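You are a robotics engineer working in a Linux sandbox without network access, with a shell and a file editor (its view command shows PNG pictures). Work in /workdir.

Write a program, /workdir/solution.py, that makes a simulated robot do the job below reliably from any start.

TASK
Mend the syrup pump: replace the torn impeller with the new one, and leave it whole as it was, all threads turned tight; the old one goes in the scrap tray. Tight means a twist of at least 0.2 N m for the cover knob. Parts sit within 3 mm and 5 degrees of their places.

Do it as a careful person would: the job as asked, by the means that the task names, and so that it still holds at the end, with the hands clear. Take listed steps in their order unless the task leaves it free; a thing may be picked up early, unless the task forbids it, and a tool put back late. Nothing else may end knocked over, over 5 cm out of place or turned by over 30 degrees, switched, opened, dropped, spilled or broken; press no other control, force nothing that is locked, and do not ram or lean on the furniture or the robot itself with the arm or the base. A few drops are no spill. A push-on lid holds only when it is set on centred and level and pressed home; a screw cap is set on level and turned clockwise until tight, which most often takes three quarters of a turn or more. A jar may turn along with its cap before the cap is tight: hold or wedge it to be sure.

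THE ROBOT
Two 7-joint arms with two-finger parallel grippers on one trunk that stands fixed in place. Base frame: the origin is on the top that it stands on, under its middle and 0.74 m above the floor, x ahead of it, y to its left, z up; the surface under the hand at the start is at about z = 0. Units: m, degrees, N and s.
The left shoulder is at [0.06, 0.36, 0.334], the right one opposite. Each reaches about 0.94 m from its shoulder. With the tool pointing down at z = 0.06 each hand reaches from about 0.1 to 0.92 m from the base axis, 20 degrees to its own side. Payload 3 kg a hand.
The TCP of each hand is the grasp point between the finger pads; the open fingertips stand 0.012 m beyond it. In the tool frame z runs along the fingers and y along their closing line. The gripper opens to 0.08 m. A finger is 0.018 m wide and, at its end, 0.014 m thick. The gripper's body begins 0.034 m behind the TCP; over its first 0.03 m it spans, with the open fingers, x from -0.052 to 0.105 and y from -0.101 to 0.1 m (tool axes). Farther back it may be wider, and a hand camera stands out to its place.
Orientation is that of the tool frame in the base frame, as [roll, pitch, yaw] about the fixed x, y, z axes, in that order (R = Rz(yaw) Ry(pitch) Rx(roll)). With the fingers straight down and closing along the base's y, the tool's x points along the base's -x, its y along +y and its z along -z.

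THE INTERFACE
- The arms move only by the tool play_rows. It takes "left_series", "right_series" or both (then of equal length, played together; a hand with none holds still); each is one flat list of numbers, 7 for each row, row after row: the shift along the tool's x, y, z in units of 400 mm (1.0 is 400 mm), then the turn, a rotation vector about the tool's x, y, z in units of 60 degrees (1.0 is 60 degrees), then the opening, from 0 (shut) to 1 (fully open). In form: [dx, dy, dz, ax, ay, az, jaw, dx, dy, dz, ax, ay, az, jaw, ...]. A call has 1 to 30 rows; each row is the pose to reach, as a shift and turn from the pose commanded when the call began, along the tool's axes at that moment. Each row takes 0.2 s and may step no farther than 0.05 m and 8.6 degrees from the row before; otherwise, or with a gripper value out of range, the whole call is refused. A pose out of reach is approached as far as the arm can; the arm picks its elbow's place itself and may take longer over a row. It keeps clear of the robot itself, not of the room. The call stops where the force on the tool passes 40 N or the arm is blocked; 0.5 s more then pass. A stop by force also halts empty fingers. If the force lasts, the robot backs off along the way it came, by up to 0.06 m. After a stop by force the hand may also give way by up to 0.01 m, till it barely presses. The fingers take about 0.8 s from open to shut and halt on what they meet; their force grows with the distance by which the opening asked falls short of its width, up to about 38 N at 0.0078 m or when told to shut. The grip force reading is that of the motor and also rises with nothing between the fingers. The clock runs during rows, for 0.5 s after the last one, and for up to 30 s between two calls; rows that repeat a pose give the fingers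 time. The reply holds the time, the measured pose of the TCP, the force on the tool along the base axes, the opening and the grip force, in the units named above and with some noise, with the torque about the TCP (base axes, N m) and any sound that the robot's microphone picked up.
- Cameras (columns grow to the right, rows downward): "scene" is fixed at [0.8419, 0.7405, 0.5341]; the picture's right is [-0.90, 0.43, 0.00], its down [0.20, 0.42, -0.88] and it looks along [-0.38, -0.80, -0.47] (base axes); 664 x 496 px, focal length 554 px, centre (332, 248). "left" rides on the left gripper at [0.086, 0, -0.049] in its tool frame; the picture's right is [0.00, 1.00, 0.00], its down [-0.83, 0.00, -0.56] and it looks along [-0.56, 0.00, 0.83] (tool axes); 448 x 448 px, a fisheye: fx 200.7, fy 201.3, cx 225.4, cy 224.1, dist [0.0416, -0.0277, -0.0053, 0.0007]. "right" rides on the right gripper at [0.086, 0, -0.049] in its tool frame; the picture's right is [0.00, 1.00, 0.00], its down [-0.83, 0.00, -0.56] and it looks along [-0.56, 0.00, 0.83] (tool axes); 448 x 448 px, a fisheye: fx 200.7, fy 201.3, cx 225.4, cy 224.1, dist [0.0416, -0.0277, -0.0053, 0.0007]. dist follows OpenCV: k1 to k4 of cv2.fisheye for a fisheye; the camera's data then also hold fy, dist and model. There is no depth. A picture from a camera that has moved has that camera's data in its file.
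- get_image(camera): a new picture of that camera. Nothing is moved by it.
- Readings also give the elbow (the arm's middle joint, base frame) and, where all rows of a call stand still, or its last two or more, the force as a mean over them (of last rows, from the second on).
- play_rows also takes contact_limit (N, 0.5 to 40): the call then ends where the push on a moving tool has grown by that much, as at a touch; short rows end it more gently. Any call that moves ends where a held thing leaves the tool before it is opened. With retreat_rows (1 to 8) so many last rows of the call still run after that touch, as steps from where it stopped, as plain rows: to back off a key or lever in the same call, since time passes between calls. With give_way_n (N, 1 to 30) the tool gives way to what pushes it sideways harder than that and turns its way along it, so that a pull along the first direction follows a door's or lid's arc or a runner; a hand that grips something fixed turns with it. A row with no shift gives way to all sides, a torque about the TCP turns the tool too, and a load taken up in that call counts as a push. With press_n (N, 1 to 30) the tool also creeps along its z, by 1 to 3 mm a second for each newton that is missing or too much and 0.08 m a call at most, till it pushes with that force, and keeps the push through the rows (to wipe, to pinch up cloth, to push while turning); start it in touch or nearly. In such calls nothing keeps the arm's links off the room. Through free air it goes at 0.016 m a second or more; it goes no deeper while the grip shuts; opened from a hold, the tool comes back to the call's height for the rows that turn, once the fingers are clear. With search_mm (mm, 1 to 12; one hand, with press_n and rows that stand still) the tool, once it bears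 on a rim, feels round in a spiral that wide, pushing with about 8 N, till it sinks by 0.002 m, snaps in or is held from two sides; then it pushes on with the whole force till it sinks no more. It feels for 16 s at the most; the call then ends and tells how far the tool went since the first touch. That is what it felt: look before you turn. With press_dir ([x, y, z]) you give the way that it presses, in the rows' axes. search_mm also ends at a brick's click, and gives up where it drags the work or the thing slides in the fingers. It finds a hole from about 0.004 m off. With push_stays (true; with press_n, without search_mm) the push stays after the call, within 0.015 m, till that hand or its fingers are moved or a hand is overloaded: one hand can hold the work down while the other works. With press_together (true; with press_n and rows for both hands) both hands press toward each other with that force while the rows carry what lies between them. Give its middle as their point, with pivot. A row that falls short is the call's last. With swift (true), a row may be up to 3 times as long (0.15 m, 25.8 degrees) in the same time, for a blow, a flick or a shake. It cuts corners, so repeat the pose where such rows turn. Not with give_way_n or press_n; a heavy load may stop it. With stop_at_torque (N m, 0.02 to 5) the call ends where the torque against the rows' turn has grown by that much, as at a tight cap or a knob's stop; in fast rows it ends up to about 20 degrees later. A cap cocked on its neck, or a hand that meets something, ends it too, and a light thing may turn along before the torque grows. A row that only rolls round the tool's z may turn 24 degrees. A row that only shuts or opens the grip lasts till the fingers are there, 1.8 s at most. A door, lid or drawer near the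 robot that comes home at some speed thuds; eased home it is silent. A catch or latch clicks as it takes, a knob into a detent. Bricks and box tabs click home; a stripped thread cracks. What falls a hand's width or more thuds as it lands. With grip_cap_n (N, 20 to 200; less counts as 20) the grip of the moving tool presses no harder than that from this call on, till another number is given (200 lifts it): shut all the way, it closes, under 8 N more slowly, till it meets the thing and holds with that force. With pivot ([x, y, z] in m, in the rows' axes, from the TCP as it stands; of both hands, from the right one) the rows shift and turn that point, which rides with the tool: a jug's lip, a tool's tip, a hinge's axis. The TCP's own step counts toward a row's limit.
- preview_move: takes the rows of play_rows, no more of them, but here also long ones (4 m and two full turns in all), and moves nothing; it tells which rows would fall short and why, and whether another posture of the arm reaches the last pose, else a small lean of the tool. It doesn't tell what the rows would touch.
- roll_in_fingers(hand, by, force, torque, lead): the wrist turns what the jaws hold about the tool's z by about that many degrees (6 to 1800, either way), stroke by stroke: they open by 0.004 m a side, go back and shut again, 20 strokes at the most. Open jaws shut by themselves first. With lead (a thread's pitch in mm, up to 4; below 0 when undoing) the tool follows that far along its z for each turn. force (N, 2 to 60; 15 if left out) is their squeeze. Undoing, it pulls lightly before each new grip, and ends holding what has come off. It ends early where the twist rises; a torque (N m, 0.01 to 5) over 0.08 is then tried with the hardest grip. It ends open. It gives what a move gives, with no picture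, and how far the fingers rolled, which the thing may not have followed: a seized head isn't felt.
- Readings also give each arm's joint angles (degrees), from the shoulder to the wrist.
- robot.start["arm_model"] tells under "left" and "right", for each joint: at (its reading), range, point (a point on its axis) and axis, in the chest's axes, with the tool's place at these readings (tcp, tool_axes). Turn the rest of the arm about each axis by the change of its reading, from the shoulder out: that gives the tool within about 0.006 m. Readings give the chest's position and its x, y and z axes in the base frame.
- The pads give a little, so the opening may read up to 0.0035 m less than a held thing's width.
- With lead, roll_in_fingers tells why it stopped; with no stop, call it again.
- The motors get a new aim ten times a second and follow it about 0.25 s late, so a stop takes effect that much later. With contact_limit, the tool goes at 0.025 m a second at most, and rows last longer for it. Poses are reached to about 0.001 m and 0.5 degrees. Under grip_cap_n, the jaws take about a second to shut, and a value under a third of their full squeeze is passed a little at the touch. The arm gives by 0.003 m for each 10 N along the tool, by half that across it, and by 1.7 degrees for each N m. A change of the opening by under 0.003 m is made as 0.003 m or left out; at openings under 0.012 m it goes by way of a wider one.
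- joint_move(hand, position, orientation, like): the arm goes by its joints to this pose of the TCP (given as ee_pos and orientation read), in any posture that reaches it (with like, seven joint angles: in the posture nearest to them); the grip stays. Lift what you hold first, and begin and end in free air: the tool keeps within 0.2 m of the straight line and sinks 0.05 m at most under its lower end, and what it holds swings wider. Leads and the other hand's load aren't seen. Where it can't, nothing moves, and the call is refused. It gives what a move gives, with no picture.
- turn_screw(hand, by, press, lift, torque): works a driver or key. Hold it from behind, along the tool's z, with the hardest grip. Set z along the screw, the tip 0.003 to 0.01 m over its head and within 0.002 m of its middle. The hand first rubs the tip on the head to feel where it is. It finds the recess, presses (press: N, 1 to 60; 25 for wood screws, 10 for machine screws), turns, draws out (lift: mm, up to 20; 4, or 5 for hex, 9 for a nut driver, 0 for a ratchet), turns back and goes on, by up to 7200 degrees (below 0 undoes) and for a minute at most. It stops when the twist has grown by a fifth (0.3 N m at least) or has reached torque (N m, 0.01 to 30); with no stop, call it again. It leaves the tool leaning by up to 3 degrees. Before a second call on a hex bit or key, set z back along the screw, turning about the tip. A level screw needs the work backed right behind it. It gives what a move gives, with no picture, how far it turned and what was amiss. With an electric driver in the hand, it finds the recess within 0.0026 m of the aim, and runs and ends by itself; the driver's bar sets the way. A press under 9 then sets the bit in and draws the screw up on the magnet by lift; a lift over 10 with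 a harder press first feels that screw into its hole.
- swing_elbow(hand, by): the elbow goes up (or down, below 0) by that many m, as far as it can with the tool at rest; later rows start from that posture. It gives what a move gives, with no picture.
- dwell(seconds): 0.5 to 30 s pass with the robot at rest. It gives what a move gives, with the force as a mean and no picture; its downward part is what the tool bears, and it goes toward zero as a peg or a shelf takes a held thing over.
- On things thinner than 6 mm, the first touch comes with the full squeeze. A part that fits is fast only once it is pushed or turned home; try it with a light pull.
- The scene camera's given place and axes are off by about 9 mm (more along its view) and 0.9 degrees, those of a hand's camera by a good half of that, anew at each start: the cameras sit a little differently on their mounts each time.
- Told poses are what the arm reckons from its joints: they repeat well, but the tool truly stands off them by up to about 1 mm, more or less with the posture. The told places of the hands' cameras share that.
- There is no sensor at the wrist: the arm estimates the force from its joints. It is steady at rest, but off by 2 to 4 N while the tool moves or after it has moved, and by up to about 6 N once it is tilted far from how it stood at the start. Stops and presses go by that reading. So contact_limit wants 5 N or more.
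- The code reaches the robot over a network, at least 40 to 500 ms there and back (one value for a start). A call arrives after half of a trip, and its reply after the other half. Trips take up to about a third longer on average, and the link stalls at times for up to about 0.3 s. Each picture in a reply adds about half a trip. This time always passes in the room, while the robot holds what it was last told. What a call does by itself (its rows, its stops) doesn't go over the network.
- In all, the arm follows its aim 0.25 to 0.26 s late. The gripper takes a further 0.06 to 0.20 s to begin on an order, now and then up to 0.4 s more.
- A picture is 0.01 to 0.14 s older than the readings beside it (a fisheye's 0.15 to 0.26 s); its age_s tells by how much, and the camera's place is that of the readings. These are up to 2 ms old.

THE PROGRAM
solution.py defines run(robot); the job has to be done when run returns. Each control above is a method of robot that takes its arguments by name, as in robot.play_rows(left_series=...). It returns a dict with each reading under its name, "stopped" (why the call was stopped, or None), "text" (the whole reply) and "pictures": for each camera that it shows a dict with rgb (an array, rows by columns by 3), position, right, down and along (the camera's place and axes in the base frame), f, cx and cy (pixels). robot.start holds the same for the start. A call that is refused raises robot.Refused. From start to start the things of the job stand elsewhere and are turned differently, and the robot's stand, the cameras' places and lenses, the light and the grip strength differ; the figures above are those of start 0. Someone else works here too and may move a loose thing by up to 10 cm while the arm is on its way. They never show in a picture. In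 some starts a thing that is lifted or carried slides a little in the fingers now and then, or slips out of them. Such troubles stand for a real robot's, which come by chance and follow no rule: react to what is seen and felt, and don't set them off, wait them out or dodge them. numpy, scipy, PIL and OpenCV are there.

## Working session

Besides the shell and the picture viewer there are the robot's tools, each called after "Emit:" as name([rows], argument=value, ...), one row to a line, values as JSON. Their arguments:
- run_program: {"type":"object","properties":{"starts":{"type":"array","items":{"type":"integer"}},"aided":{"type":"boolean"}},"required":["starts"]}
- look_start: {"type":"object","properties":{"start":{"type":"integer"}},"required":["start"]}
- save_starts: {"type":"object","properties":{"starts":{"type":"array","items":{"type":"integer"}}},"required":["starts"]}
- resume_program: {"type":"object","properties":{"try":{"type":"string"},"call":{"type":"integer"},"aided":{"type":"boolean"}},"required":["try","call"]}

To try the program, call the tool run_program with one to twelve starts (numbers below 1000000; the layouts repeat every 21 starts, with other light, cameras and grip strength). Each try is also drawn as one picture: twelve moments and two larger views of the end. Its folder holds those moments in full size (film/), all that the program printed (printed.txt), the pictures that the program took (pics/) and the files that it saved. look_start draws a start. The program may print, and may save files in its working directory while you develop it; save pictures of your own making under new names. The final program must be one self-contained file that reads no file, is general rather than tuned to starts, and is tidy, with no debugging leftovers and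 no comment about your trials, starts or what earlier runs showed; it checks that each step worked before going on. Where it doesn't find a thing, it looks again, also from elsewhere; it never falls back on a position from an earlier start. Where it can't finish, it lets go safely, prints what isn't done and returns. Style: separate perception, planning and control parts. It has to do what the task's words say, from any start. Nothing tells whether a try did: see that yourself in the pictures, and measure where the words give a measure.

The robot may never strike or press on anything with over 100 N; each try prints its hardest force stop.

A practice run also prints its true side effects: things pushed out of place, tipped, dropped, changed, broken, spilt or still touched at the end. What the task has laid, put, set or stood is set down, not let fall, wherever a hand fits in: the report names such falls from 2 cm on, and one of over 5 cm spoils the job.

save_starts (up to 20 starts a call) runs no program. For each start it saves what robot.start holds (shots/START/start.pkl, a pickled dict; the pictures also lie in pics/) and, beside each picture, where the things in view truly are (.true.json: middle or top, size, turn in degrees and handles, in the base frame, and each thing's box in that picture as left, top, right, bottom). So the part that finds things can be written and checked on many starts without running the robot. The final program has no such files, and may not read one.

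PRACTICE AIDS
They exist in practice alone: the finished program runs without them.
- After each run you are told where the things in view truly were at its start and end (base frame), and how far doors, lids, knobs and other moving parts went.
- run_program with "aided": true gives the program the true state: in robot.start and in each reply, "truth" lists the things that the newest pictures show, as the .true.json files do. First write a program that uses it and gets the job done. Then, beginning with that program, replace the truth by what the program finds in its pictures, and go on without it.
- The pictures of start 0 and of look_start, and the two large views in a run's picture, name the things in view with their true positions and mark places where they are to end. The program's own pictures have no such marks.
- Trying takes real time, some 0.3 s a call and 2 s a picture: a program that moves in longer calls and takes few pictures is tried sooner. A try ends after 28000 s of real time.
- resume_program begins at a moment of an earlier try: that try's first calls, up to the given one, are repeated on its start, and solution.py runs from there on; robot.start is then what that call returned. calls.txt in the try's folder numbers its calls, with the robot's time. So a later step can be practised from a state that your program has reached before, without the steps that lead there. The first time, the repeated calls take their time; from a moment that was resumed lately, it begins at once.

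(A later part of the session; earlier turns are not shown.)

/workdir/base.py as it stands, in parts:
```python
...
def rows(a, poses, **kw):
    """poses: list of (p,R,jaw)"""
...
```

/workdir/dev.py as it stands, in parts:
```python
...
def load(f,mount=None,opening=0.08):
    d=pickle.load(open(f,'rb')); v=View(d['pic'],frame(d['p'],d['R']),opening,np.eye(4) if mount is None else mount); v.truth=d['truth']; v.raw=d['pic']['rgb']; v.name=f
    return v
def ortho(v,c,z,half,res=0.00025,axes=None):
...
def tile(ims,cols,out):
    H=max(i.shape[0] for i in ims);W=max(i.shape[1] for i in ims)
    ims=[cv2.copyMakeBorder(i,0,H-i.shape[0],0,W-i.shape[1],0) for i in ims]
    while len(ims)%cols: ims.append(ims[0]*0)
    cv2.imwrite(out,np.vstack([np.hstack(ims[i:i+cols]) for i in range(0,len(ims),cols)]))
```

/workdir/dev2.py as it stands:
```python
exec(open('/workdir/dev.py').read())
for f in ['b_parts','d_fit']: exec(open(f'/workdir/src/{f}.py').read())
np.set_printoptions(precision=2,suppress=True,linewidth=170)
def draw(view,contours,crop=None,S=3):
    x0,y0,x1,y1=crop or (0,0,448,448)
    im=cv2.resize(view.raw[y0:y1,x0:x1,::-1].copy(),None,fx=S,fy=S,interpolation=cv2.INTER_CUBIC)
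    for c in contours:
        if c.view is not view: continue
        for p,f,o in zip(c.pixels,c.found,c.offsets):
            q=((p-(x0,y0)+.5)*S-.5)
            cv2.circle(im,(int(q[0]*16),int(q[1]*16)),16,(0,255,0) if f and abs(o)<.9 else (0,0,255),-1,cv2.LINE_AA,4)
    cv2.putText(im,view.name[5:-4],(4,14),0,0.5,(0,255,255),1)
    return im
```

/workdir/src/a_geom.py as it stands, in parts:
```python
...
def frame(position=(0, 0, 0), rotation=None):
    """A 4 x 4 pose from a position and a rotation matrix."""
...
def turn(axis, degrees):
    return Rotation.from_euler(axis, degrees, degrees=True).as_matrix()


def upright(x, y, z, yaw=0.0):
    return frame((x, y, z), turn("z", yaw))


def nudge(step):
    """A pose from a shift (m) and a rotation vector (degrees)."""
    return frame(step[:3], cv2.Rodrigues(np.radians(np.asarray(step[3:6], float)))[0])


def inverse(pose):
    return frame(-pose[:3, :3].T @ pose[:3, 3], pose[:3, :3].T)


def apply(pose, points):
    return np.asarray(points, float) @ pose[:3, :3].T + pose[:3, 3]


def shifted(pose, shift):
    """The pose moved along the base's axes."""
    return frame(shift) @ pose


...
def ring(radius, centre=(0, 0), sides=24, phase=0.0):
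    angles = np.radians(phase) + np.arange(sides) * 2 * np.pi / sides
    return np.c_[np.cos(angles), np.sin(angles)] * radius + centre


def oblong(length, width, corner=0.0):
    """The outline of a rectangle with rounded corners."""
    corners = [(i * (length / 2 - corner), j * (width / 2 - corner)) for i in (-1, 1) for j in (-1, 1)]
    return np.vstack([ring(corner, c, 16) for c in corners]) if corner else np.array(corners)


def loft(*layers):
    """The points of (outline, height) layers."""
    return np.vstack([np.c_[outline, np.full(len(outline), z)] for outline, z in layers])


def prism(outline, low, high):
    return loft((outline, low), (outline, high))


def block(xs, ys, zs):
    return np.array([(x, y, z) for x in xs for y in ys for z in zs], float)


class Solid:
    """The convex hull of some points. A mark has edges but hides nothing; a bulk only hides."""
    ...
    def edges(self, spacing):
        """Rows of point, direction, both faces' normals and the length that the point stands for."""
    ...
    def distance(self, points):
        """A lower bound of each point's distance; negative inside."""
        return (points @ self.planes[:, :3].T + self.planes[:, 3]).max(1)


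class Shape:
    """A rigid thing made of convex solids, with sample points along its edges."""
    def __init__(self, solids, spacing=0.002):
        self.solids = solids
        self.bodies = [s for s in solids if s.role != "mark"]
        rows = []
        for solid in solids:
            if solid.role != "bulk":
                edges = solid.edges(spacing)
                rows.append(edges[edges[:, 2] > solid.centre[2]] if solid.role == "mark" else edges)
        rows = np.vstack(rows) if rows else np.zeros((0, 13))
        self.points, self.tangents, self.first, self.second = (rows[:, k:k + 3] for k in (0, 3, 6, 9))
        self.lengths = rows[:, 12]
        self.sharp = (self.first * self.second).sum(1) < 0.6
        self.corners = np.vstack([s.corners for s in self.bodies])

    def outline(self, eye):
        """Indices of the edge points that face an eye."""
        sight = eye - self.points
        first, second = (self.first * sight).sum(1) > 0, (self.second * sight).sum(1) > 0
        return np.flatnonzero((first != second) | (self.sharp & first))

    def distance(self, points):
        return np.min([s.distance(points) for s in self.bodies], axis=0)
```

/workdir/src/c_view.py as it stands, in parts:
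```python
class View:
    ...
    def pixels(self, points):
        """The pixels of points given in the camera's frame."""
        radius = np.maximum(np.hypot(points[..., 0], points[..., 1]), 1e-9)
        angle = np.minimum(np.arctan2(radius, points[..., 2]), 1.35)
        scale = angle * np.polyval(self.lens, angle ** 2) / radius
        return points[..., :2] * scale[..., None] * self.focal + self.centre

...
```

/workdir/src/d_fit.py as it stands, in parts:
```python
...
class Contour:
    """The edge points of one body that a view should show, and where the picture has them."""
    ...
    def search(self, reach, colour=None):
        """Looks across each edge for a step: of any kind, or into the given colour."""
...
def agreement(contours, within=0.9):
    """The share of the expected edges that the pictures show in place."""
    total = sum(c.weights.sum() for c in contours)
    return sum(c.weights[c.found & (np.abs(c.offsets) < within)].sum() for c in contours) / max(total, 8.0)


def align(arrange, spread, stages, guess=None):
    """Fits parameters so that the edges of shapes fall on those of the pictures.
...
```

View /workdir/v/a.png

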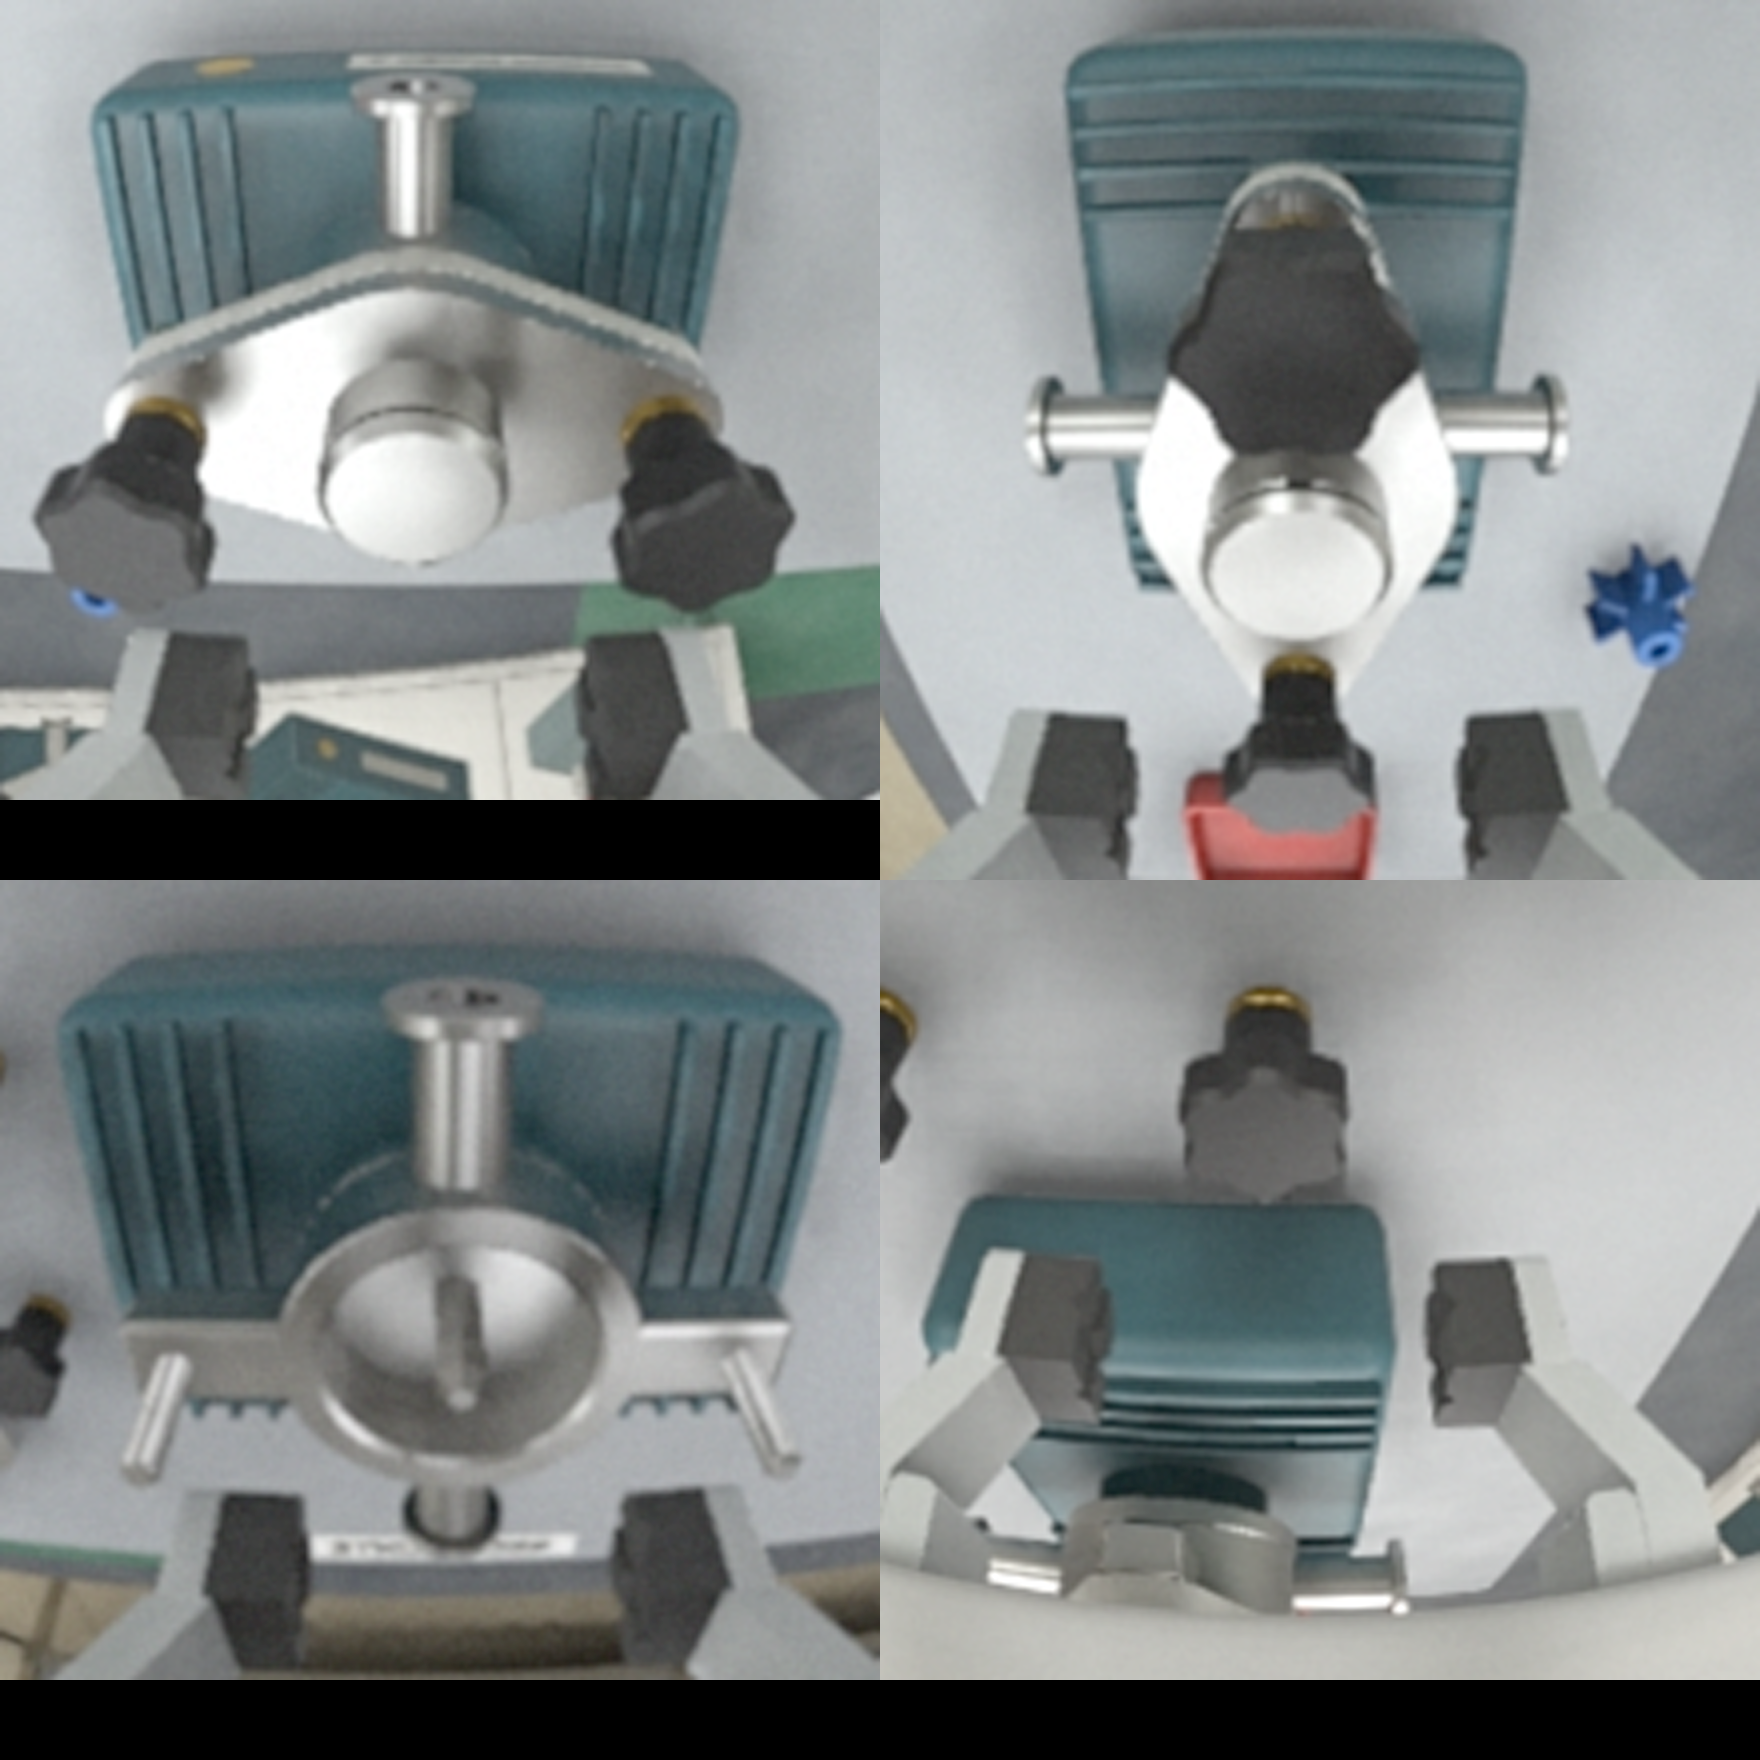

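```bash
cd /workdir && python3 - <<'E'
import re
s=open('src/a_geom.py').read()
s=s.replace('''                rows.append(edges[edges[:, 2] > solid.centre[2]] if solid.role == "mark" else edges)
''','''                rows.append(edges[edges[:, 2] > solid.centre[2]] if solid.role == "mark"
                            else edges[self.exposed(solid, edges)])
''')
s=s.replace('''    def outline(self, eye):''','''    def exposed(self, solid, edges):
        """Which edges of a solid are neither buried in the others nor flush with them."""
        others = [s for s in self.bodies if s is not solid]
        points, first, second = edges[:, :3], edges[:, 6:9], edges[:, 9:12]
        one, two, both = (np.any([s.distance(points + 2e-4 * way) < 0 for s in others] or [points[:, 0] > 9], axis=0)
                          for way in (first - second, second - first, first + second))
        return ~(one & two) & ((one == two) | both)

    def outline(self, eye):''')
open('src/a_geom.py','w').write(s)
E
cat > shapefit.py <<'E'
exec(open('/workdir/dev2.py').read())
from scipy.spatial import cKDTree
def pillow(L,W,lo,hi,r,rc=None):
    rc=rc or r
    lay=[]
    for a in np.radians([0,30,60,90]):
        i=r*(1-np.cos(a)); o=oblong(L-2*i,W-2*i,max(rc-i,1e-4))
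        lay+=[(o,hi-r+r*np.sin(a)),(o,lo+r-r*np.sin(a))]
    return loft(*lay)
def across(p): return p[:,[0,2,1]]
D0=dict(L=.15,W=.10,H=.046,lo=0.0,r=.006,f0=.04,fs=.009,ft=.002,fh=.003,fw=.09,nr=.026,hz=.058,hr=.029,br=.023,ex=.0545,ey=.008,ez=.072,pr=.006,fr=.0095,fy0=.051,fy1=.055,pz=.072,
  kr=.014,kl=.004,kc=.0118,kz=.020,ks=.007,kb=.003,kt=.032,bo=.016,bz=.026,bc=.0015,BL=.72,BW=.33,Bc=.012,
  p_in=0.0,p_th=.010,p_x=.009,p_tip=.012,p_back=-.009,
  ih=.036,ir=.021,it=.003,ib=.018,iz=.0,hub=.008,ibore=.004,sr=.003,hole=.004,mid=.0105,TL=.10,TW=.09,TH=.024,Tc=.012,Tw=.003,rl=.06,rw=.004,rx0=-.01,rx1=-.0,ry=.025,rz=.007,rA=.0,rB=.1,rY=.2)
def build(d,names):
    g=type('o',(),d); out={}
    FL=np.vstack([ring(0.029,sides=48),ring(0.012,(STUD_X,0)),ring(0.012,(-STUD_X,0))])
    for n in names:
        if n=='board': out[n]=Shape([Solid(prism(oblong(g.BL,g.BW,g.Bc),-0.008,0),GREY)],0.006)
        if n=='rails': out[n]=Shape([Solid(prism(oblong(g.rw,g.rl)+(-g.rY+s*g.ry,-y),0,g.rz),GREY) for s in(-1,1) for y in (g.rA,g.rB)],0.003)
        if n=='pump':
            S=[Solid(pillow(g.L,g.W,g.lo,g.H,g.r),TEAL)]
            S+=[Solid(prism(oblong(g.ft,g.fw)+(s*(g.f0+k*g.fs),0),g.H-.001,g.H+g.fh),TEAL) for s in(-1,1) for k in range(4)]
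            S+=[Solid(prism(ring(g.nr),g.H-.001,g.hz),TEAL,'bulk'),Solid(prism(ring(g.hr,sides=36),g.hz,.084),GREY),Solid(prism(ring(g.br,sides=36),.0835,.084),GREY,'mark'),Solid(prism(oblong(2*g.ex,2*g.ey),g.ez,.084),GREY)]
            S+=[Solid(across(prism(ring(g.pr,(0,g.pz),16),-g.fy0,g.fy0)),GREY)]+[Solid(across(prism(ring(g.fr,(0,g.pz),16),s*g.fy0,s*g.fy1)),GREY) for s in(-1,1)]
            S+=[Solid(prism(ring(g.sr,(s*STUD_X,0),12),.084,.107),GREY) for s in(-1,1)]
            out[n]=Shape(S)
        if n=='plate': out[n]=Shape([Solid(prism(FL,0,0.008),GREY)]+[Solid(prism(ring(r,(x,0)),0.0075,0.008),GREY,'mark') for x,r in((0,g.mid),(STUD_X,g.hole),(-STUD_X,g.hole))])
        if n=='cover': out[n]=Shape([Solid(prism(FL,0,0.008),GREY),Solid(loft((ring(g.bo),.008),(ring(g.bo),g.bz-g.bc),(ring(g.bo-g.bc),g.bz)),GREY)]+[Solid(prism(ring(g.hole,(x,0)),0.0075,0.008),GREY,'mark') for x in(STUD_X,-STUD_X)])
        if n=='knob':
            lobe=np.vstack([ring(g.kl,(s*(g.kr-g.kl),0),12) for s in(-1,1)]+[ring(g.kc,sides=12)])
            out[n]=Shape([Solid(prism(ring(g.ks,sides=16),0,g.kb),GREY),Solid(prism(ring(g.ks,sides=16),g.kb,g.kz),DARK)]+[Solid(prism(lobe@turn('z',a)[:2,:2].T,g.kz,g.kt),DARK) for a in(0,60,120)],0.0015)
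        if n=='imp':
            out[n]=Shape([Solid(prism(ring(g.hub,sides=24),0,g.ih),BLUE),Solid(prism(ring(g.ibore,sides=6,phase=30),g.ih-.0005,g.ih),BLUE,'mark')]+[Solid(prism(oblong(2*g.ir,g.it)@turn('z',a)[:2,:2].T,g.iz,g.ib),BLUE) for a in(0,60,120)],0.0015)
        if n=='tray': out[n]=Shape([Solid(prism(oblong(g.TL,g.TW,g.Tc),0,g.TH),RED)],0.003)
        if n=='pad': out[n]=Shape([Solid(block((-g.p_x,g.p_x),(g.p_in,g.p_th),(g.p_back,g.p_tip)),DARK)],0.0015)
    return out
def bodies_from_truth(T,extra=True):
    out=[]
    for t in T:
        if 'centre' not in t: continue
        n={'new impeller':'imp','torn impeller':None,'wear plate':'plate','pump cover':'cover','cover knob':'knob','scrap tray':'tray','syrup pump':'pump','syrup pump board':'board'}.get(t['name'])
        if n: 
            c=t['centre']; out.append((n,upright(c[0],c[1],0.008 if n=='board' else c[2]-t['size'][2]/2,t['yaw'])))
    return out
E
python3 - <<'E'
import pickle
for s in (1,2,8):
  d=pickle.load(open(f'/workdir/runs/011_start{s}/r0.pkl','rb'))
  for t in d['truth']: print(s,{k:v for k,v in t.items() if k!='box'})
E
```

```text
1 {'name': 'new impeller', 'centre': [0.398, 0.136, 0.026], 'size': [0.042, 0.037, 0.036], 'yaw': 39.0, 'tilt': 0, 'foot_top_z': [0.008, 0.044]}
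1 {'name': 'wear plate', 'centre': [0.525, 0.02, 0.096], 'size': [0.116, 0.058, 0.008], 'yaw': 90.0, 'tilt': 0, 'foot_top_z': [0.092, 0.1]}
1 {'name': 'pump cover', 'centre': [0.525, 0.02, 0.113], 'size': [0.116, 0.058, 0.026], 'yaw': 90.0, 'tilt': 0, 'foot_top_z': [0.1, 0.126]}
1 {'name': 'cover knob', 'centre': [0.525, -0.026, 0.124], 'size': [0.028, 0.028, 0.032], 'yaw': 90.0, 'tilt': 0, 'foot_top_z': [0.108, 0.14]}
1 {'name': 'cover knob', 'centre': [0.525, 0.066, 0.124], 'size': [0.028, 0.028, 0.032], 'yaw': 90.0, 'tilt': 0, 'foot_top_z': [0.108, 0.14]}
1 {'name': 'scrap tray', 'top': [0.535, 0.3, 0.012], 'size': [0.094, 0.084], 'yaw': 90.0}
1 {'name': 'syrup pump', 'centre': [0.525, 0.02, 0.062], 'size': [0.15, 0.11, 0.108], 'yaw': 90.0, 'tilt': 0, 'foot_top_z': [0.008, 0.116]}
1 {'name': 'syrup pump board', 'centre': [0.535, 0.02, 0.008], 'size': [0.72, 0.33, 0.015], 'yaw': 90.0, 'tilt': 0, 'foot_top_z': [0.0, 0.015]}
1 {'name': 'stapler arm', 'centre': [0.34, 0.659, 0.201], 'handles': [[0.347, 0.699, 0.216]], 'moves': 'turns', 'axis': [-0.98, 0.17, 0.0], 'pivot': [0.33, 0.602, 0.184], 'now': -0.0, 'shut_open': [0.0, 9.0]}
1 {'name': 'tape dispenser', 'centre': [0.55, 0.65, 0.196], 'size': [0.15, 0.058, 0.072], 'yaw': -90.0, 'tilt': 0, 'foot_top_z': [0.16, 0.232]}
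1 {'name': 'stapler', 'centre': [0.34, 0.66, 0.176], 'size': [0.15, 0.038, 0.032], 'yaw': -100.0, 'tilt': 0, 'foot_top_z': [0.16, 0.192]}
1 {'name': 'scrap tray', 'centre': [0.535, 0.3, 0.02], 'size': [0.1, 0.09, 0.024], 'yaw': 90.0, 'tilt': 0, 'foot_top_z': [0.008, 0.032]}
1 {'name': 'syrup pump leaflet', 'centre': [0.199, 0.067, 0.133], 'size': [0.42, 0.193, 0.265], 'yaw': 101.0, 'tilt': 0, 'foot_top_z': [0.0, 0.265]}
2 {'name': 'new impeller', 'centre': [0.409, 0.25, 0.026], 'size': [0.042, 0.037, 0.036], 'yaw': 173.0, 'tilt': 0, 'foot_top_z': [0.008, 0.044]}
2 {'name': 'wear plate', 'centre': [0.525, 0.02, 0.096], 'size': [0.116, 0.058, 0.008], 'yaw': 90.0, 'tilt': 0, 'foot_top_z': [0.092, 0.1]}
2 {'name': 'pump cover', 'centre': [0.525, 0.02, 0.113], 'size': [0.116, 0.058, 0.026], 'yaw': 90.0, 'tilt': 0, 'foot_top_z': [0.1, 0.126]}
2 {'name': 'cover knob', 'centre': [0.525, -0.026, 0.124], 'size': [0.028, 0.028, 0.032], 'yaw': 90.0, 'tilt': 0, 'foot_top_z': [0.108, 0.14]}
2 {'name': 'cover knob', 'centre': [0.525, 0.066, 0.124], 'size': [0.028, 0.028, 0.032], 'yaw': 90.0, 'tilt': 0, 'foot_top_z': [0.108, 0.14]}
2 {'name': 'scrap tray', 'top': [0.535, 0.3, 0.012], 'size': [0.094, 0.084], 'yaw': 90.0}
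2 {'name': 'syrup pump', 'centre': [0.525, 0.02, 0.062], 'size': [0.15, 0.11, 0.108], 'yaw': 90.0, 'tilt': 0, 'foot_top_z': [0.008, 0.116]}
2 {'name': 'syrup pump board', 'centre': [0.535, 0.02, 0.008], 'size': [0.72, 0.33, 0.015], 'yaw': 90.0, 'tilt': 0, 'foot_top_z': [0.0, 0.015]}
2 {'name': 'stapler arm', 'centre': [0.34, 0.659, 0.201], 'handles': [[0.347, 0.699, 0.216]], 'moves': 'turns', 'axis': [-0.98, 0.17, 0.0], 'pivot': [0.33, 0.602, 0.184], 'now': -0.0, 'shut_open': [0.0, 9.0]}
2 {'name': 'tape dispenser', 'centre': [0.55, 0.65, 0.196], 'size': [0.15, 0.058, 0.072], 'yaw': -90.0, 'tilt': 0, 'foot_top_z': [0.16, 0.232]}
2 {'name': 'stapler', 'centre': [0.34, 0.66, 0.176], 'size': [0.15, 0.038, 0.032], 'yaw': -100.0, 'tilt': 0, 'foot_top_z': [0.16, 0.192]}
2 {'name': 'scrap tray', 'centre': [0.535, 0.3, 0.02], 'size': [0.1, 0.09, 0.024], 'yaw': 90.0, 'tilt': 0, 'foot_top_z': [0.008, 0.032]}
2 {'name': 'syrup pump leaflet', 'centre': [0.212, 0.049, 0.133], 'size': [0.42, 0.193, 0.265], 'yaw': 82.0, 'tilt': 0, 'foot_top_z': [0.0, 0.265]}
8 {'name': 'new impeller', 'centre': [0.403, 0.097, 0.026], 'size': [0.042, 0.037, 0.036], 'yaw': -2.0, 'tilt': 0, 'foot_top_z': [0.008, 0.044]}
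8 {'name': 'wear plate', 'centre': [0.475, -0.03, 0.096], 'size': [0.116, 0.058, 0.008], 'yaw': 90.0, 'tilt': 0, 'foot_top_z': [0.092, 0.1]}
8 {'name': 'pump cover', 'centre': [0.475, -0.03, 0.113], 'size': [0.116, 0.058, 0.026], 'yaw': 90.0, 'tilt': 0, 'foot_top_z': [0.1, 0.126]}
8 {'name': 'cover knob', 'centre': [0.475, -0.076, 0.124], 'size': [0.028, 0.028, 0.032], 'yaw': 90.0, 'tilt': 0, 'foot_top_z': [0.108, 0.14]}
8 {'name': 'cover knob', 'centre': [0.475, 0.016, 0.124], 'size': [0.028, 0.028, 0.032], 'yaw': 90.0, 'tilt': 0, 'foot_top_z': [0.108, 0.14]}
8 {'name': 'scrap tray', 'top': [0.485, 0.25, 0.012], 'size': [0.094, 0.084], 'yaw': 90.0}
8 {'name': 'syrup pump', 'centre': [0.475, -0.03, 0.062], 'size': [0.15, 0.11, 0.108], 'yaw': 90.0, 'tilt': 0, 'foot_top_z': [0.008, 0.116]}
8 {'name': 'tape dispenser', 'centre': [0.5, 0.6, 0.196], 'size': [0.15, 0.058, 0.072], 'yaw': -90.0, 'tilt': 0, 'foot_top_z': [0.16, 0.232]}
8 {'name': 'syrup pump board', 'centre': [0.485, -0.03, 0.008], 'size': [0.72, 0.33, 0.015], 'yaw': 90.0, 'tilt': 0, 'foot_top_z': [0.0, 0.015]}
8 {'name': 'scrap tray', 'centre': [0.485, 0.25, 0.02], 'size': [0.1, 0.09, 0.024], 'yaw': 90.0, 'tilt': 0, 'foot_top_z': [0.008, 0.032]}
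```

```bash
cd /workdir && cat > sf2.py <<'E'
exec(open('/workdir/shapefit.py').read())
starts=(1,2,5,6,8,13,14,16)
groups={}
for s in starts:
    for h,ns in (('r',['r0','r1','r2','r3','r4']),('l',['l0','l1','l2','l3','l4'])):
        vs=[load(f'runs/011_start{s}/{n}.pkl') for n in ns]
        base=[b for b in bodies_from_truth(vs[0].truth) if b[0]!='imp']
        base=base+[('rails',p) for n,p in base if n=='board']
        for v,n in zip(vs,ns):
            v.bodies=base+[b for b in bodies_from_truth(v.truth) if b[0]=='imp']
            v.opening={'0':.08,'1':.08,'2':.044,'3':.044,'4':.024 if h=='r' else .044}[n[1]]
        groups[s,h]=vs
NAMES=['board','rails','pump','plate','cover','knob','imp','tray','pad']
def fingers(v,S):
    w=v.opening/2
    return [frame((0,w,0)),frame((0,-w,0),turn('z',180))]
FING=Shape([Solid(np.vstack([block((-.01,.01),(0,.015),(.013,-.009)),block((-.012,.012),(0.0,.04),(-.04,))]),GREY,'bulk')])
def arrange_for(vs,S,only=None):
    def arrange(x):
        out=[]
        for k,v in enumerate(vs):
            C=inverse(shifted(v.told,x[6+3*k:9+3*k])@nudge(x))
            H=inverse(nudge(x))@inverse(v.told)@v.tool
            out.append((v,[(S[n],C@T) for n,T in v.bodies if not only or n in only],[(S[n],C@T) for n,T in v.bodies if only and n not in only]+[(FING,H@f) for f in fingers(v,S)]))
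        return out
    return arrange
if __name__=='__main__':
    S=build(D0,NAMES); X={}
    for key,vs in groups.items():
        sp=[.005]*3+[.6]*3+[.0006]*3*len(vs)
        t=time.time()
        x,_=align(arrange_for(vs,S,['board','tray']),sp,[(r,(None,)) for r in (12,8,5,3)])
        x,cs=align(arrange_for(vs,S,['board','cover','knob','plate']),sp,[(r,(None,)) for r in (5,4,3,2,2)],x)
        print(key,x[:3]*1000,x[3:6],round(agreement(cs),2),round(time.time()-t,1)); X[key]=x
    pickle.dump(X,open('X.pkl','wb'))
    vs=groups[1,'r']; x,cs=align(arrange_for(vs,S),sp,[],X[1,'r'])
    tile([draw(v,cs,(100,100,350,330),3) for v in vs[1:5]],2,'v/a.png')
E
python3 sf2.py
```

```text
(1, 'r') [ 1.16 -1.28 -4.39] [ 0.07 -0.26  0.33] 0.79 0.5
(1, 'l') [-2.83  0.51 -4.76] [ 0.38 -0.01  0.39] 0.75 0.5
(2, 'r') [ 1.55 -4.87  0.11] [0.51 0.14 0.13] 0.79 0.5
(2, 'l') [-1.66  0.74 14.13] [ 0.1   0.33 -0.38] 0.75 0.5
(5, 'r') [ 3.76 -2.23 -4.14] [-0.05  0.11 -0.22] 0.78 0.5
(5, 'l') [ 1.71  1.11 -3.57] [ 0.46 -0.15  0.26] 0.77 0.5
(6, 'r') [ 2.7   1.91 -2.46] [ 0.28 -0.41  0.66] 0.8 0.5
(6, 'l') [ 0.26  6.56 11.47] [-0.06 -0.07 -0.08] 0.8 0.5
(8, 'r') [-0.25  2.43  1.99] [ 0.14 -0.15 -0.06] 0.79 0.5
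(8, 'l') [ 6.3   4.6  -1.79] [-0.1   0.03 -0.11] 0.78 0.5
(13, 'r') [ 2.97 -2.92 -0.79] [-0.15 -0.64 -0.69] 0.78 0.5
(13, 'l') [ 1.48 -3.37  1.58] [0.05 0.29 0.23] 0.77 0.5
(14, 'r') [ 0.52 -2.71  4.42] [-0.17  0.4   0.49] 0.79 0.5
(14, 'l') [2.9  3.84 0.41] [-0.07 -0.02  0.06] 0.75 0.5
(16, 'r') [ 2.62 -1.97 -1.27] [0.22 0.34 0.16] 0.79 0.5
(16, 'l') [-1.08  5.38  5.35] [ 0.2   0.24 -0.14] 0.74 0.6
```

View /workdir/v/a.png

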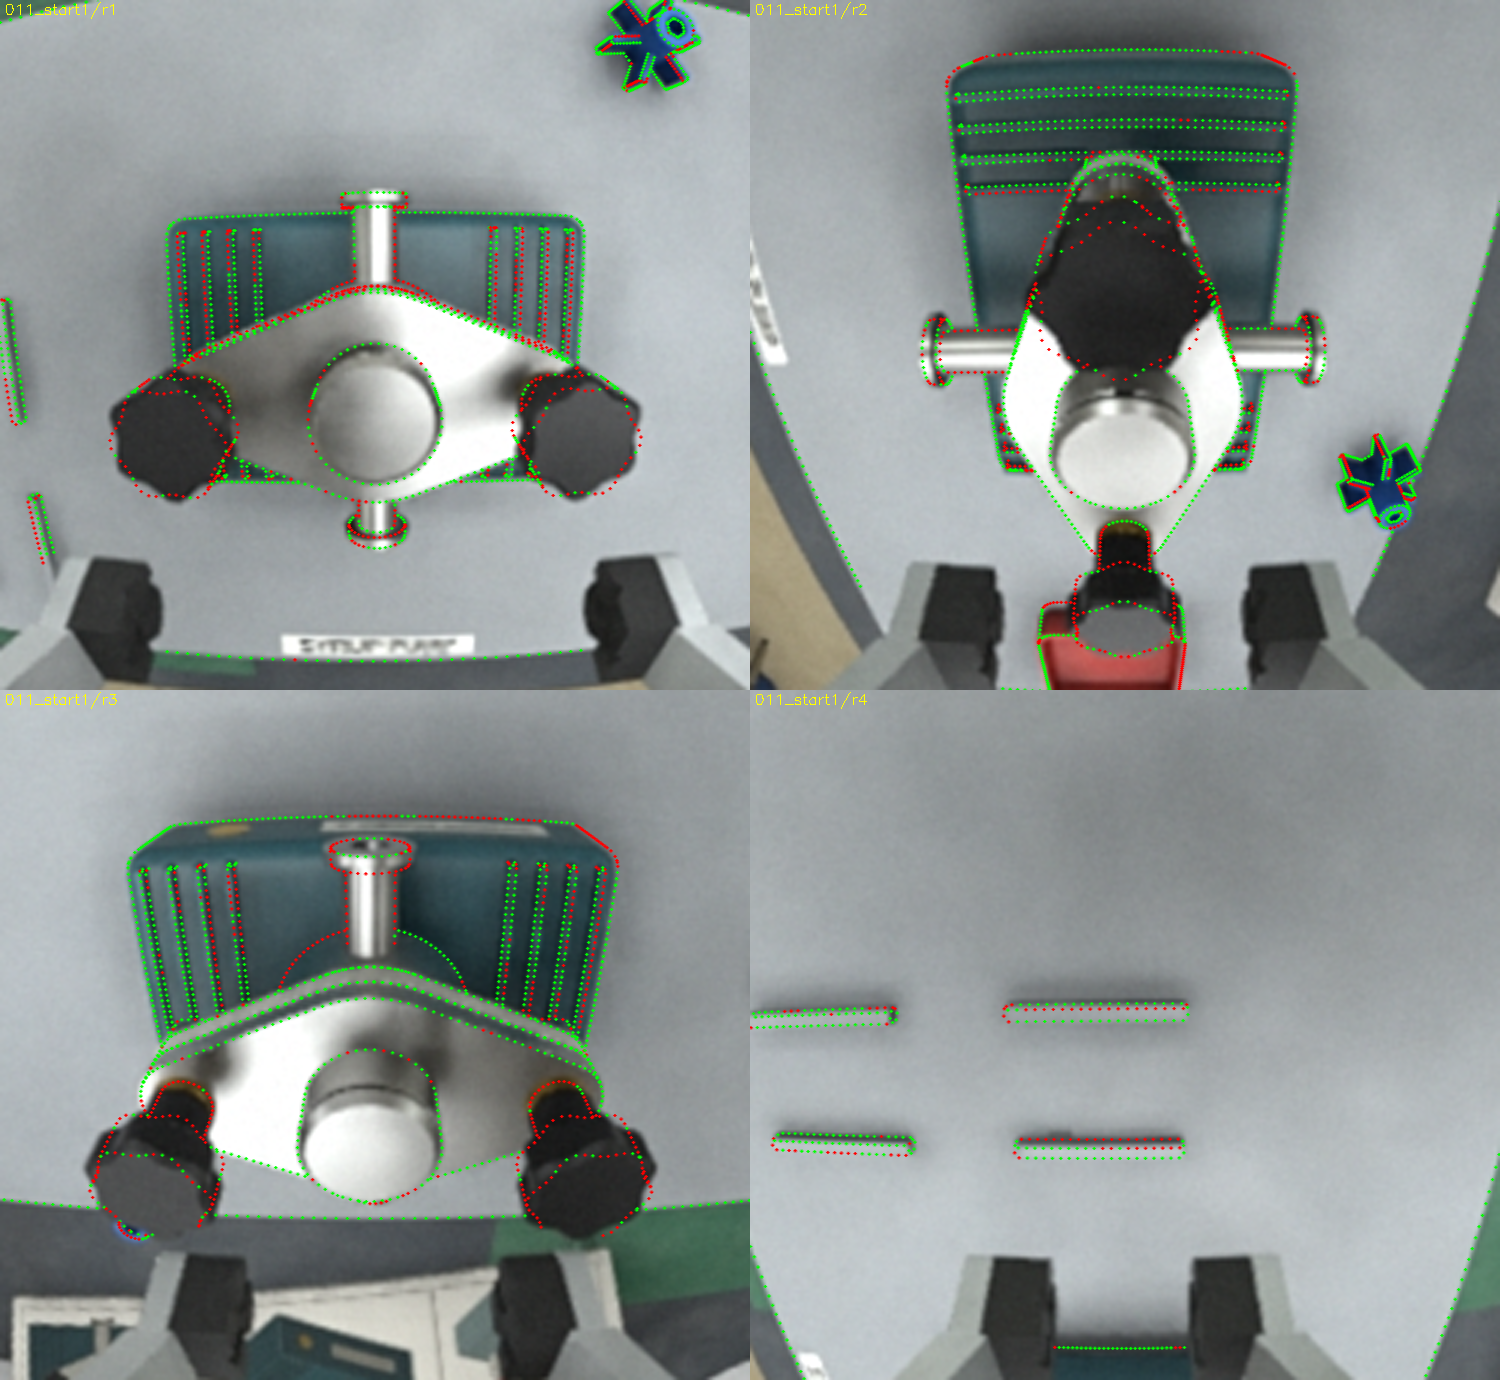

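```bash
cd /workdir && sed -i "s/for a in(0,60,120)\],0.0015)\n        if n=='imp'//" shapefit.py && python3 - <<'E'
s=open('/workdir/shapefit.py').read()
s=s.replace("g.kz,g.kt),DARK) for a in(0,60,120)]","g.kz,g.kt),DARK) for a in(30,90,150)]")
s=s.replace("out[n]=Shape([Solid(prism(ring(g.ks,sides=16),0,g.kb),GREY),Solid(prism(ring(g.ks,sides=16),g.kb,g.kz),DARK)]","out[n]=Shape([Solid(prism(ring(g.kf,sides=16),0,g.kb),GREY),Solid(loft((ring(g.ks,sides=16),g.kb),(ring(g.ks2,sides=16),g.kz)),DARK)]")
s=s.replace("kr=.014,","kr=.014,kf=.007,ks2=.0075,")
s=s.replace("[ring(g.kc,sides=12)]","[np.array([(0,g.kc),(0,-g.kc)])]")
s=s.replace("kc=.0118","kc=.008")
open('/workdir/shapefit.py','w').write(s)
E
cat > sf3.py <<'E'
exec(open('/workdir/sf2.py').read().split("if __name__")[0])
X=pickle.load(open('X.pkl','rb'))
D=dict(D0); 
if os.path.exists('D.pkl'): D.update(pickle.load(open('D.pkl','rb')))
FREE={'pump':'L W H lo r f0 fs ft fh fw hz pr fr fy0 fy1 pz'.split(),'cover':'bo bc'.split(),'knob':'kr kl kc kz ks ks2 kf kb'.split(),'board':'BL BW Bc'.split(),'rails':'rl rw ry rA rB rY'.split(),'imp':'ir it ib hub ibore'.split(),'tray':'TL TW Tc'.split()}
def shape_step(D,jobs,FREE,reach):
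    """jobs: list of (views(list of (view,fitted,hiding)) , S)"""
    S=build(D,list(FREE)); out={}
    for n,ps in FREE.items():
        disp=[]
        for p in ps:
            S2=build({**D,p:D[p]+2e-5},[n])[n]
            d,i=cKDTree(np.c_[S2.points,S2.first*0+np.abs(S2.tangents)*1e-3]).query(np.c_[S[n].points,np.abs(S[n].tangents)*1e-3])
            disp.append(np.where((d<2e-4)[:,None],S2.points[i]-S[n].points,0))
        tree=cKDTree(S[n].points); J=[];r=[];w=[]
        for name,c in jobs:
            if name!=n or not len(c.points): continue
            idx=tree.query(c.points)[1]; pose=c.bodies[c.index][1]
            J.append(np.stack([((c.view.pixels(apply(pose,c.points+dd[idx]))-c.pixels)*c.normals).sum(1)/2e-5*1e-3 for dd in disp],1)); r.append(-c.offsets); w.append(c.weights*c.found)
        J,r,w=np.vstack(J),np.concatenate(r),np.concatenate(w); st=np.zeros(len(ps))
        for sc in (reach*.7,reach*.4,.6,.5):
            t=w/(1+((r+J@st)/sc)**2)**2
            st=np.linalg.solve(J.T@(J*t[:,None])+np.eye(len(ps))*3,-J.T@(t*r))
        for p,s in zip(ps,st): out[p]=D[p]+float(np.clip(s,-1,1))*1e-3
    return out
if __name__=='__main__':
  for it,reach in enumerate((4,3,3,2,2,2)):
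    S=build(D,NAMES); inv={id(s):n for n,s in S.items()}; jobs=[]; ag=[]
    for key,vs in groups.items():
        sp=[.005]*3+[.6]*3+[.0006]*3*len(vs)
        X[key],cs=align(arrange_for(vs,S,['board','cover','plate']+(['pump','knob'] if it>2 else [])),sp,[(2,(None,))],X[key])
        for view,f,h in arrange_for(vs,S)(X[key]):
            jobs+=[(inv[id(f[i][0])],Contour(view,f+h,i).search(reach)) for i in range(len(f))]
    D.update(shape_step(D,jobs,FREE,reach))
    print(it,{n:round(agreement([c for m,c in jobs if m==n]),2) for n in FREE})
  print({k:round(D[k]*1000,2) for ps in FREE.values() for k in ps})
  pickle.dump(D,open('D.pkl','wb')); pickle.dump(X,open('X.pkl','wb'))
  S=build(D,NAMES)
  vs=groups[1,'r']; x,cs=align(arrange_for(vs,S),sp,[],X[1,'r'])
  tile([draw(v,cs,(100,110,350,330),3) for v in vs[2:4]],2,'v/a.png')
E
python3 sf3.py
```

```text
0 {'pump': np.float64(0.55), 'cover': np.float64(0.79), 'knob': np.float64(0.4), 'board': np.float64(0.99), 'rails': np.float64(0.62), 'imp': np.float64(0.71), 'tray': np.float64(0.53)}
1 {'pump': np.float64(0.71), 'cover': np.float64(0.83), 'knob': np.float64(0.62), 'board': np.float64(0.99), 'rails': np.float64(0.63), 'imp': np.float64(0.79), 'tray': np.float64(0.62)}
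2 {'pump': np.float64(0.76), 'cover': np.float64(0.83), 'knob': np.float64(0.63), 'board': np.float64(0.99), 'rails': np.float64(0.64), 'imp': np.float64(0.79), 'tray': np.float64(0.68)}
3 {'pump': np.float64(0.81), 'cover': np.float64(0.85), 'knob': np.float64(0.65), 'board': np.float64(1.0), 'rails': np.float64(0.72), 'imp': np.float64(0.8), 'tray': np.float64(0.74)}
4 {'pump': np.float64(0.79), 'cover': np.float64(0.85), 'knob': np.float64(0.66), 'board': np.float64(1.0), 'rails': np.float64(0.87), 'imp': np.float64(0.81), 'tray': np.float64(0.74)}
5 {'pump': np.float64(0.82), 'cover': np.float64(0.85), 'knob': np.float64(0.63), 'board': np.float64(1.0), 'rails': np.float64(0.88), 'imp': np.float64(0.82), 'tray': np.float64(0.75)}
{'L': 149.92, 'W': 99.64, 'H': 47.69, 'lo': 1.24, 'r': 8.21, 'f0': 40.27, 'fs': 9.12, 'ft': -0.03, 'fh': 0.14, 'fw': 92.03, 'hz': 57.94, 'pr': 4.63, 'fr': 10.74, 'fy0': 52.33, 'fy1': 55.04, 'pz': 71.54, 'bo': 16.05, 'bc': 1.66, 'kr': 14.71, 'kl': 4.39, 'kc': 11.06, 'kz': 21.06, 'ks': 8.21, 'ks2': 8.45, 'kf': 8.18, 'kb': 2.96, 'BL': 720.33, 'BW': 329.51, 'Bc': 11.7, 'rl': 60.27, 'rw': -0.14, 'ry': 25.14, 'rA': 0.12, 'rB': 99.82, 'rY': 197.4, 'ir': 20.6, 'it': 2.75, 'ib': 18.98, 'hub': 8.87, 'ibore': 4.17, 'TL': 95.4, 'TW': 85.94, 'Tc': 11.18}
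```

View /workdir/v/a.png

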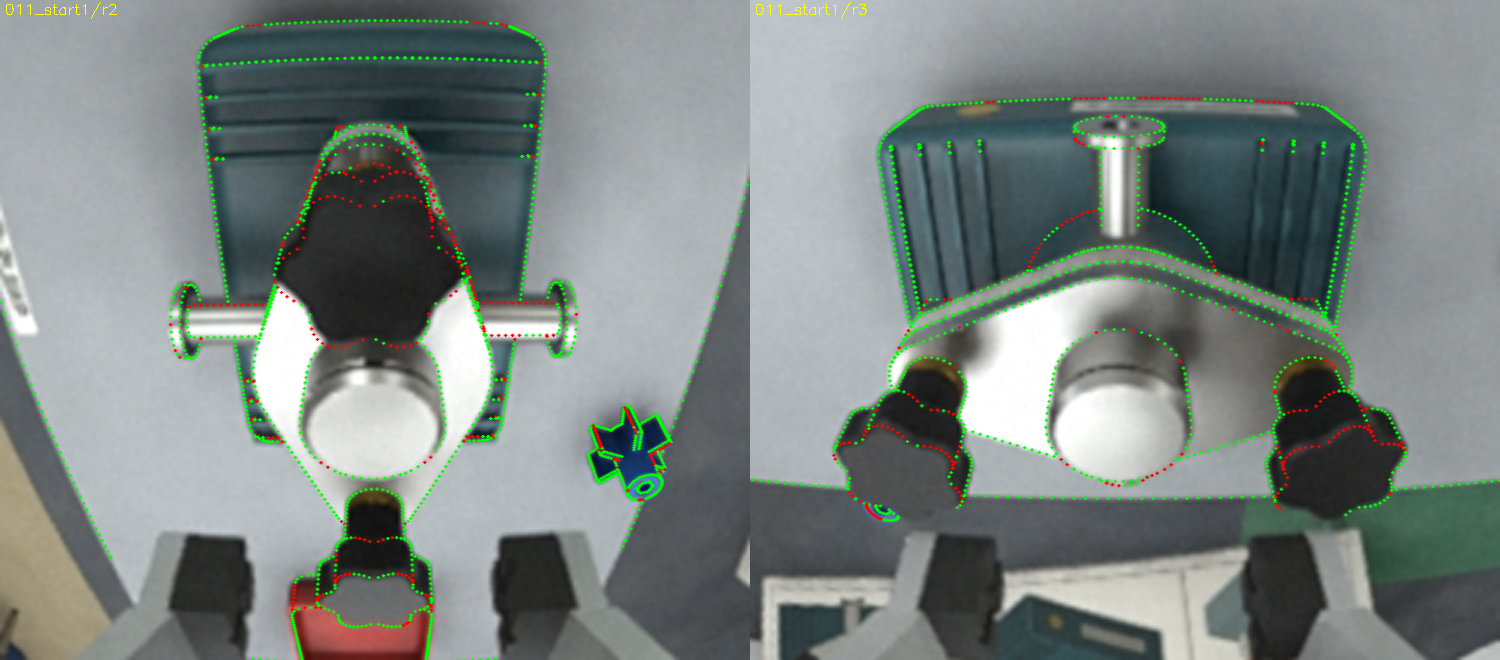

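```bash
cd /workdir && cat > t2.py <<'E'
exec(open('/workdir/sf2.py').read().split("if __name__")[0])
X=pickle.load(open('X.pkl','rb'))
ims=[]
for key,k in (((1,'r'),4),((8,'r'),1),((6,'l'),2),((14,'r'),4)):
    v=groups[key][k]; v.mount=nudge(X[key]); T=v.tool
    print(apply(inverse(v.tool),v.told[:3,3])*1000, Rotation.from_matrix((inverse(v.tool)@v.told)[:3,:3]).as_euler('xyz',degrees=True))
    for s in(-1,1):
        c=apply(T,[.009,s*(v.opening/2),0]); im=ortho(v,c[:2],c[2],.03,.00014,(T[:3,1]*s,-T[:3,2])); ims.append((255*(im/255.)**0.6).astype(np.uint8))
tile(ims,4,'v/a.png')
E
python3 t2.py
```

```text
[ 86.34   0.79 -49.44] [-34.34  -0.05  89.92]
[ 85.55   0.1  -49.67] [-34.23   0.03  89.91]
[ 86.27  -0.73 -48.6 ] [-34.29   0.05  89.99]
[ 86.46  -0.65 -49.38] [-34.25   0.04  90.  ]
```

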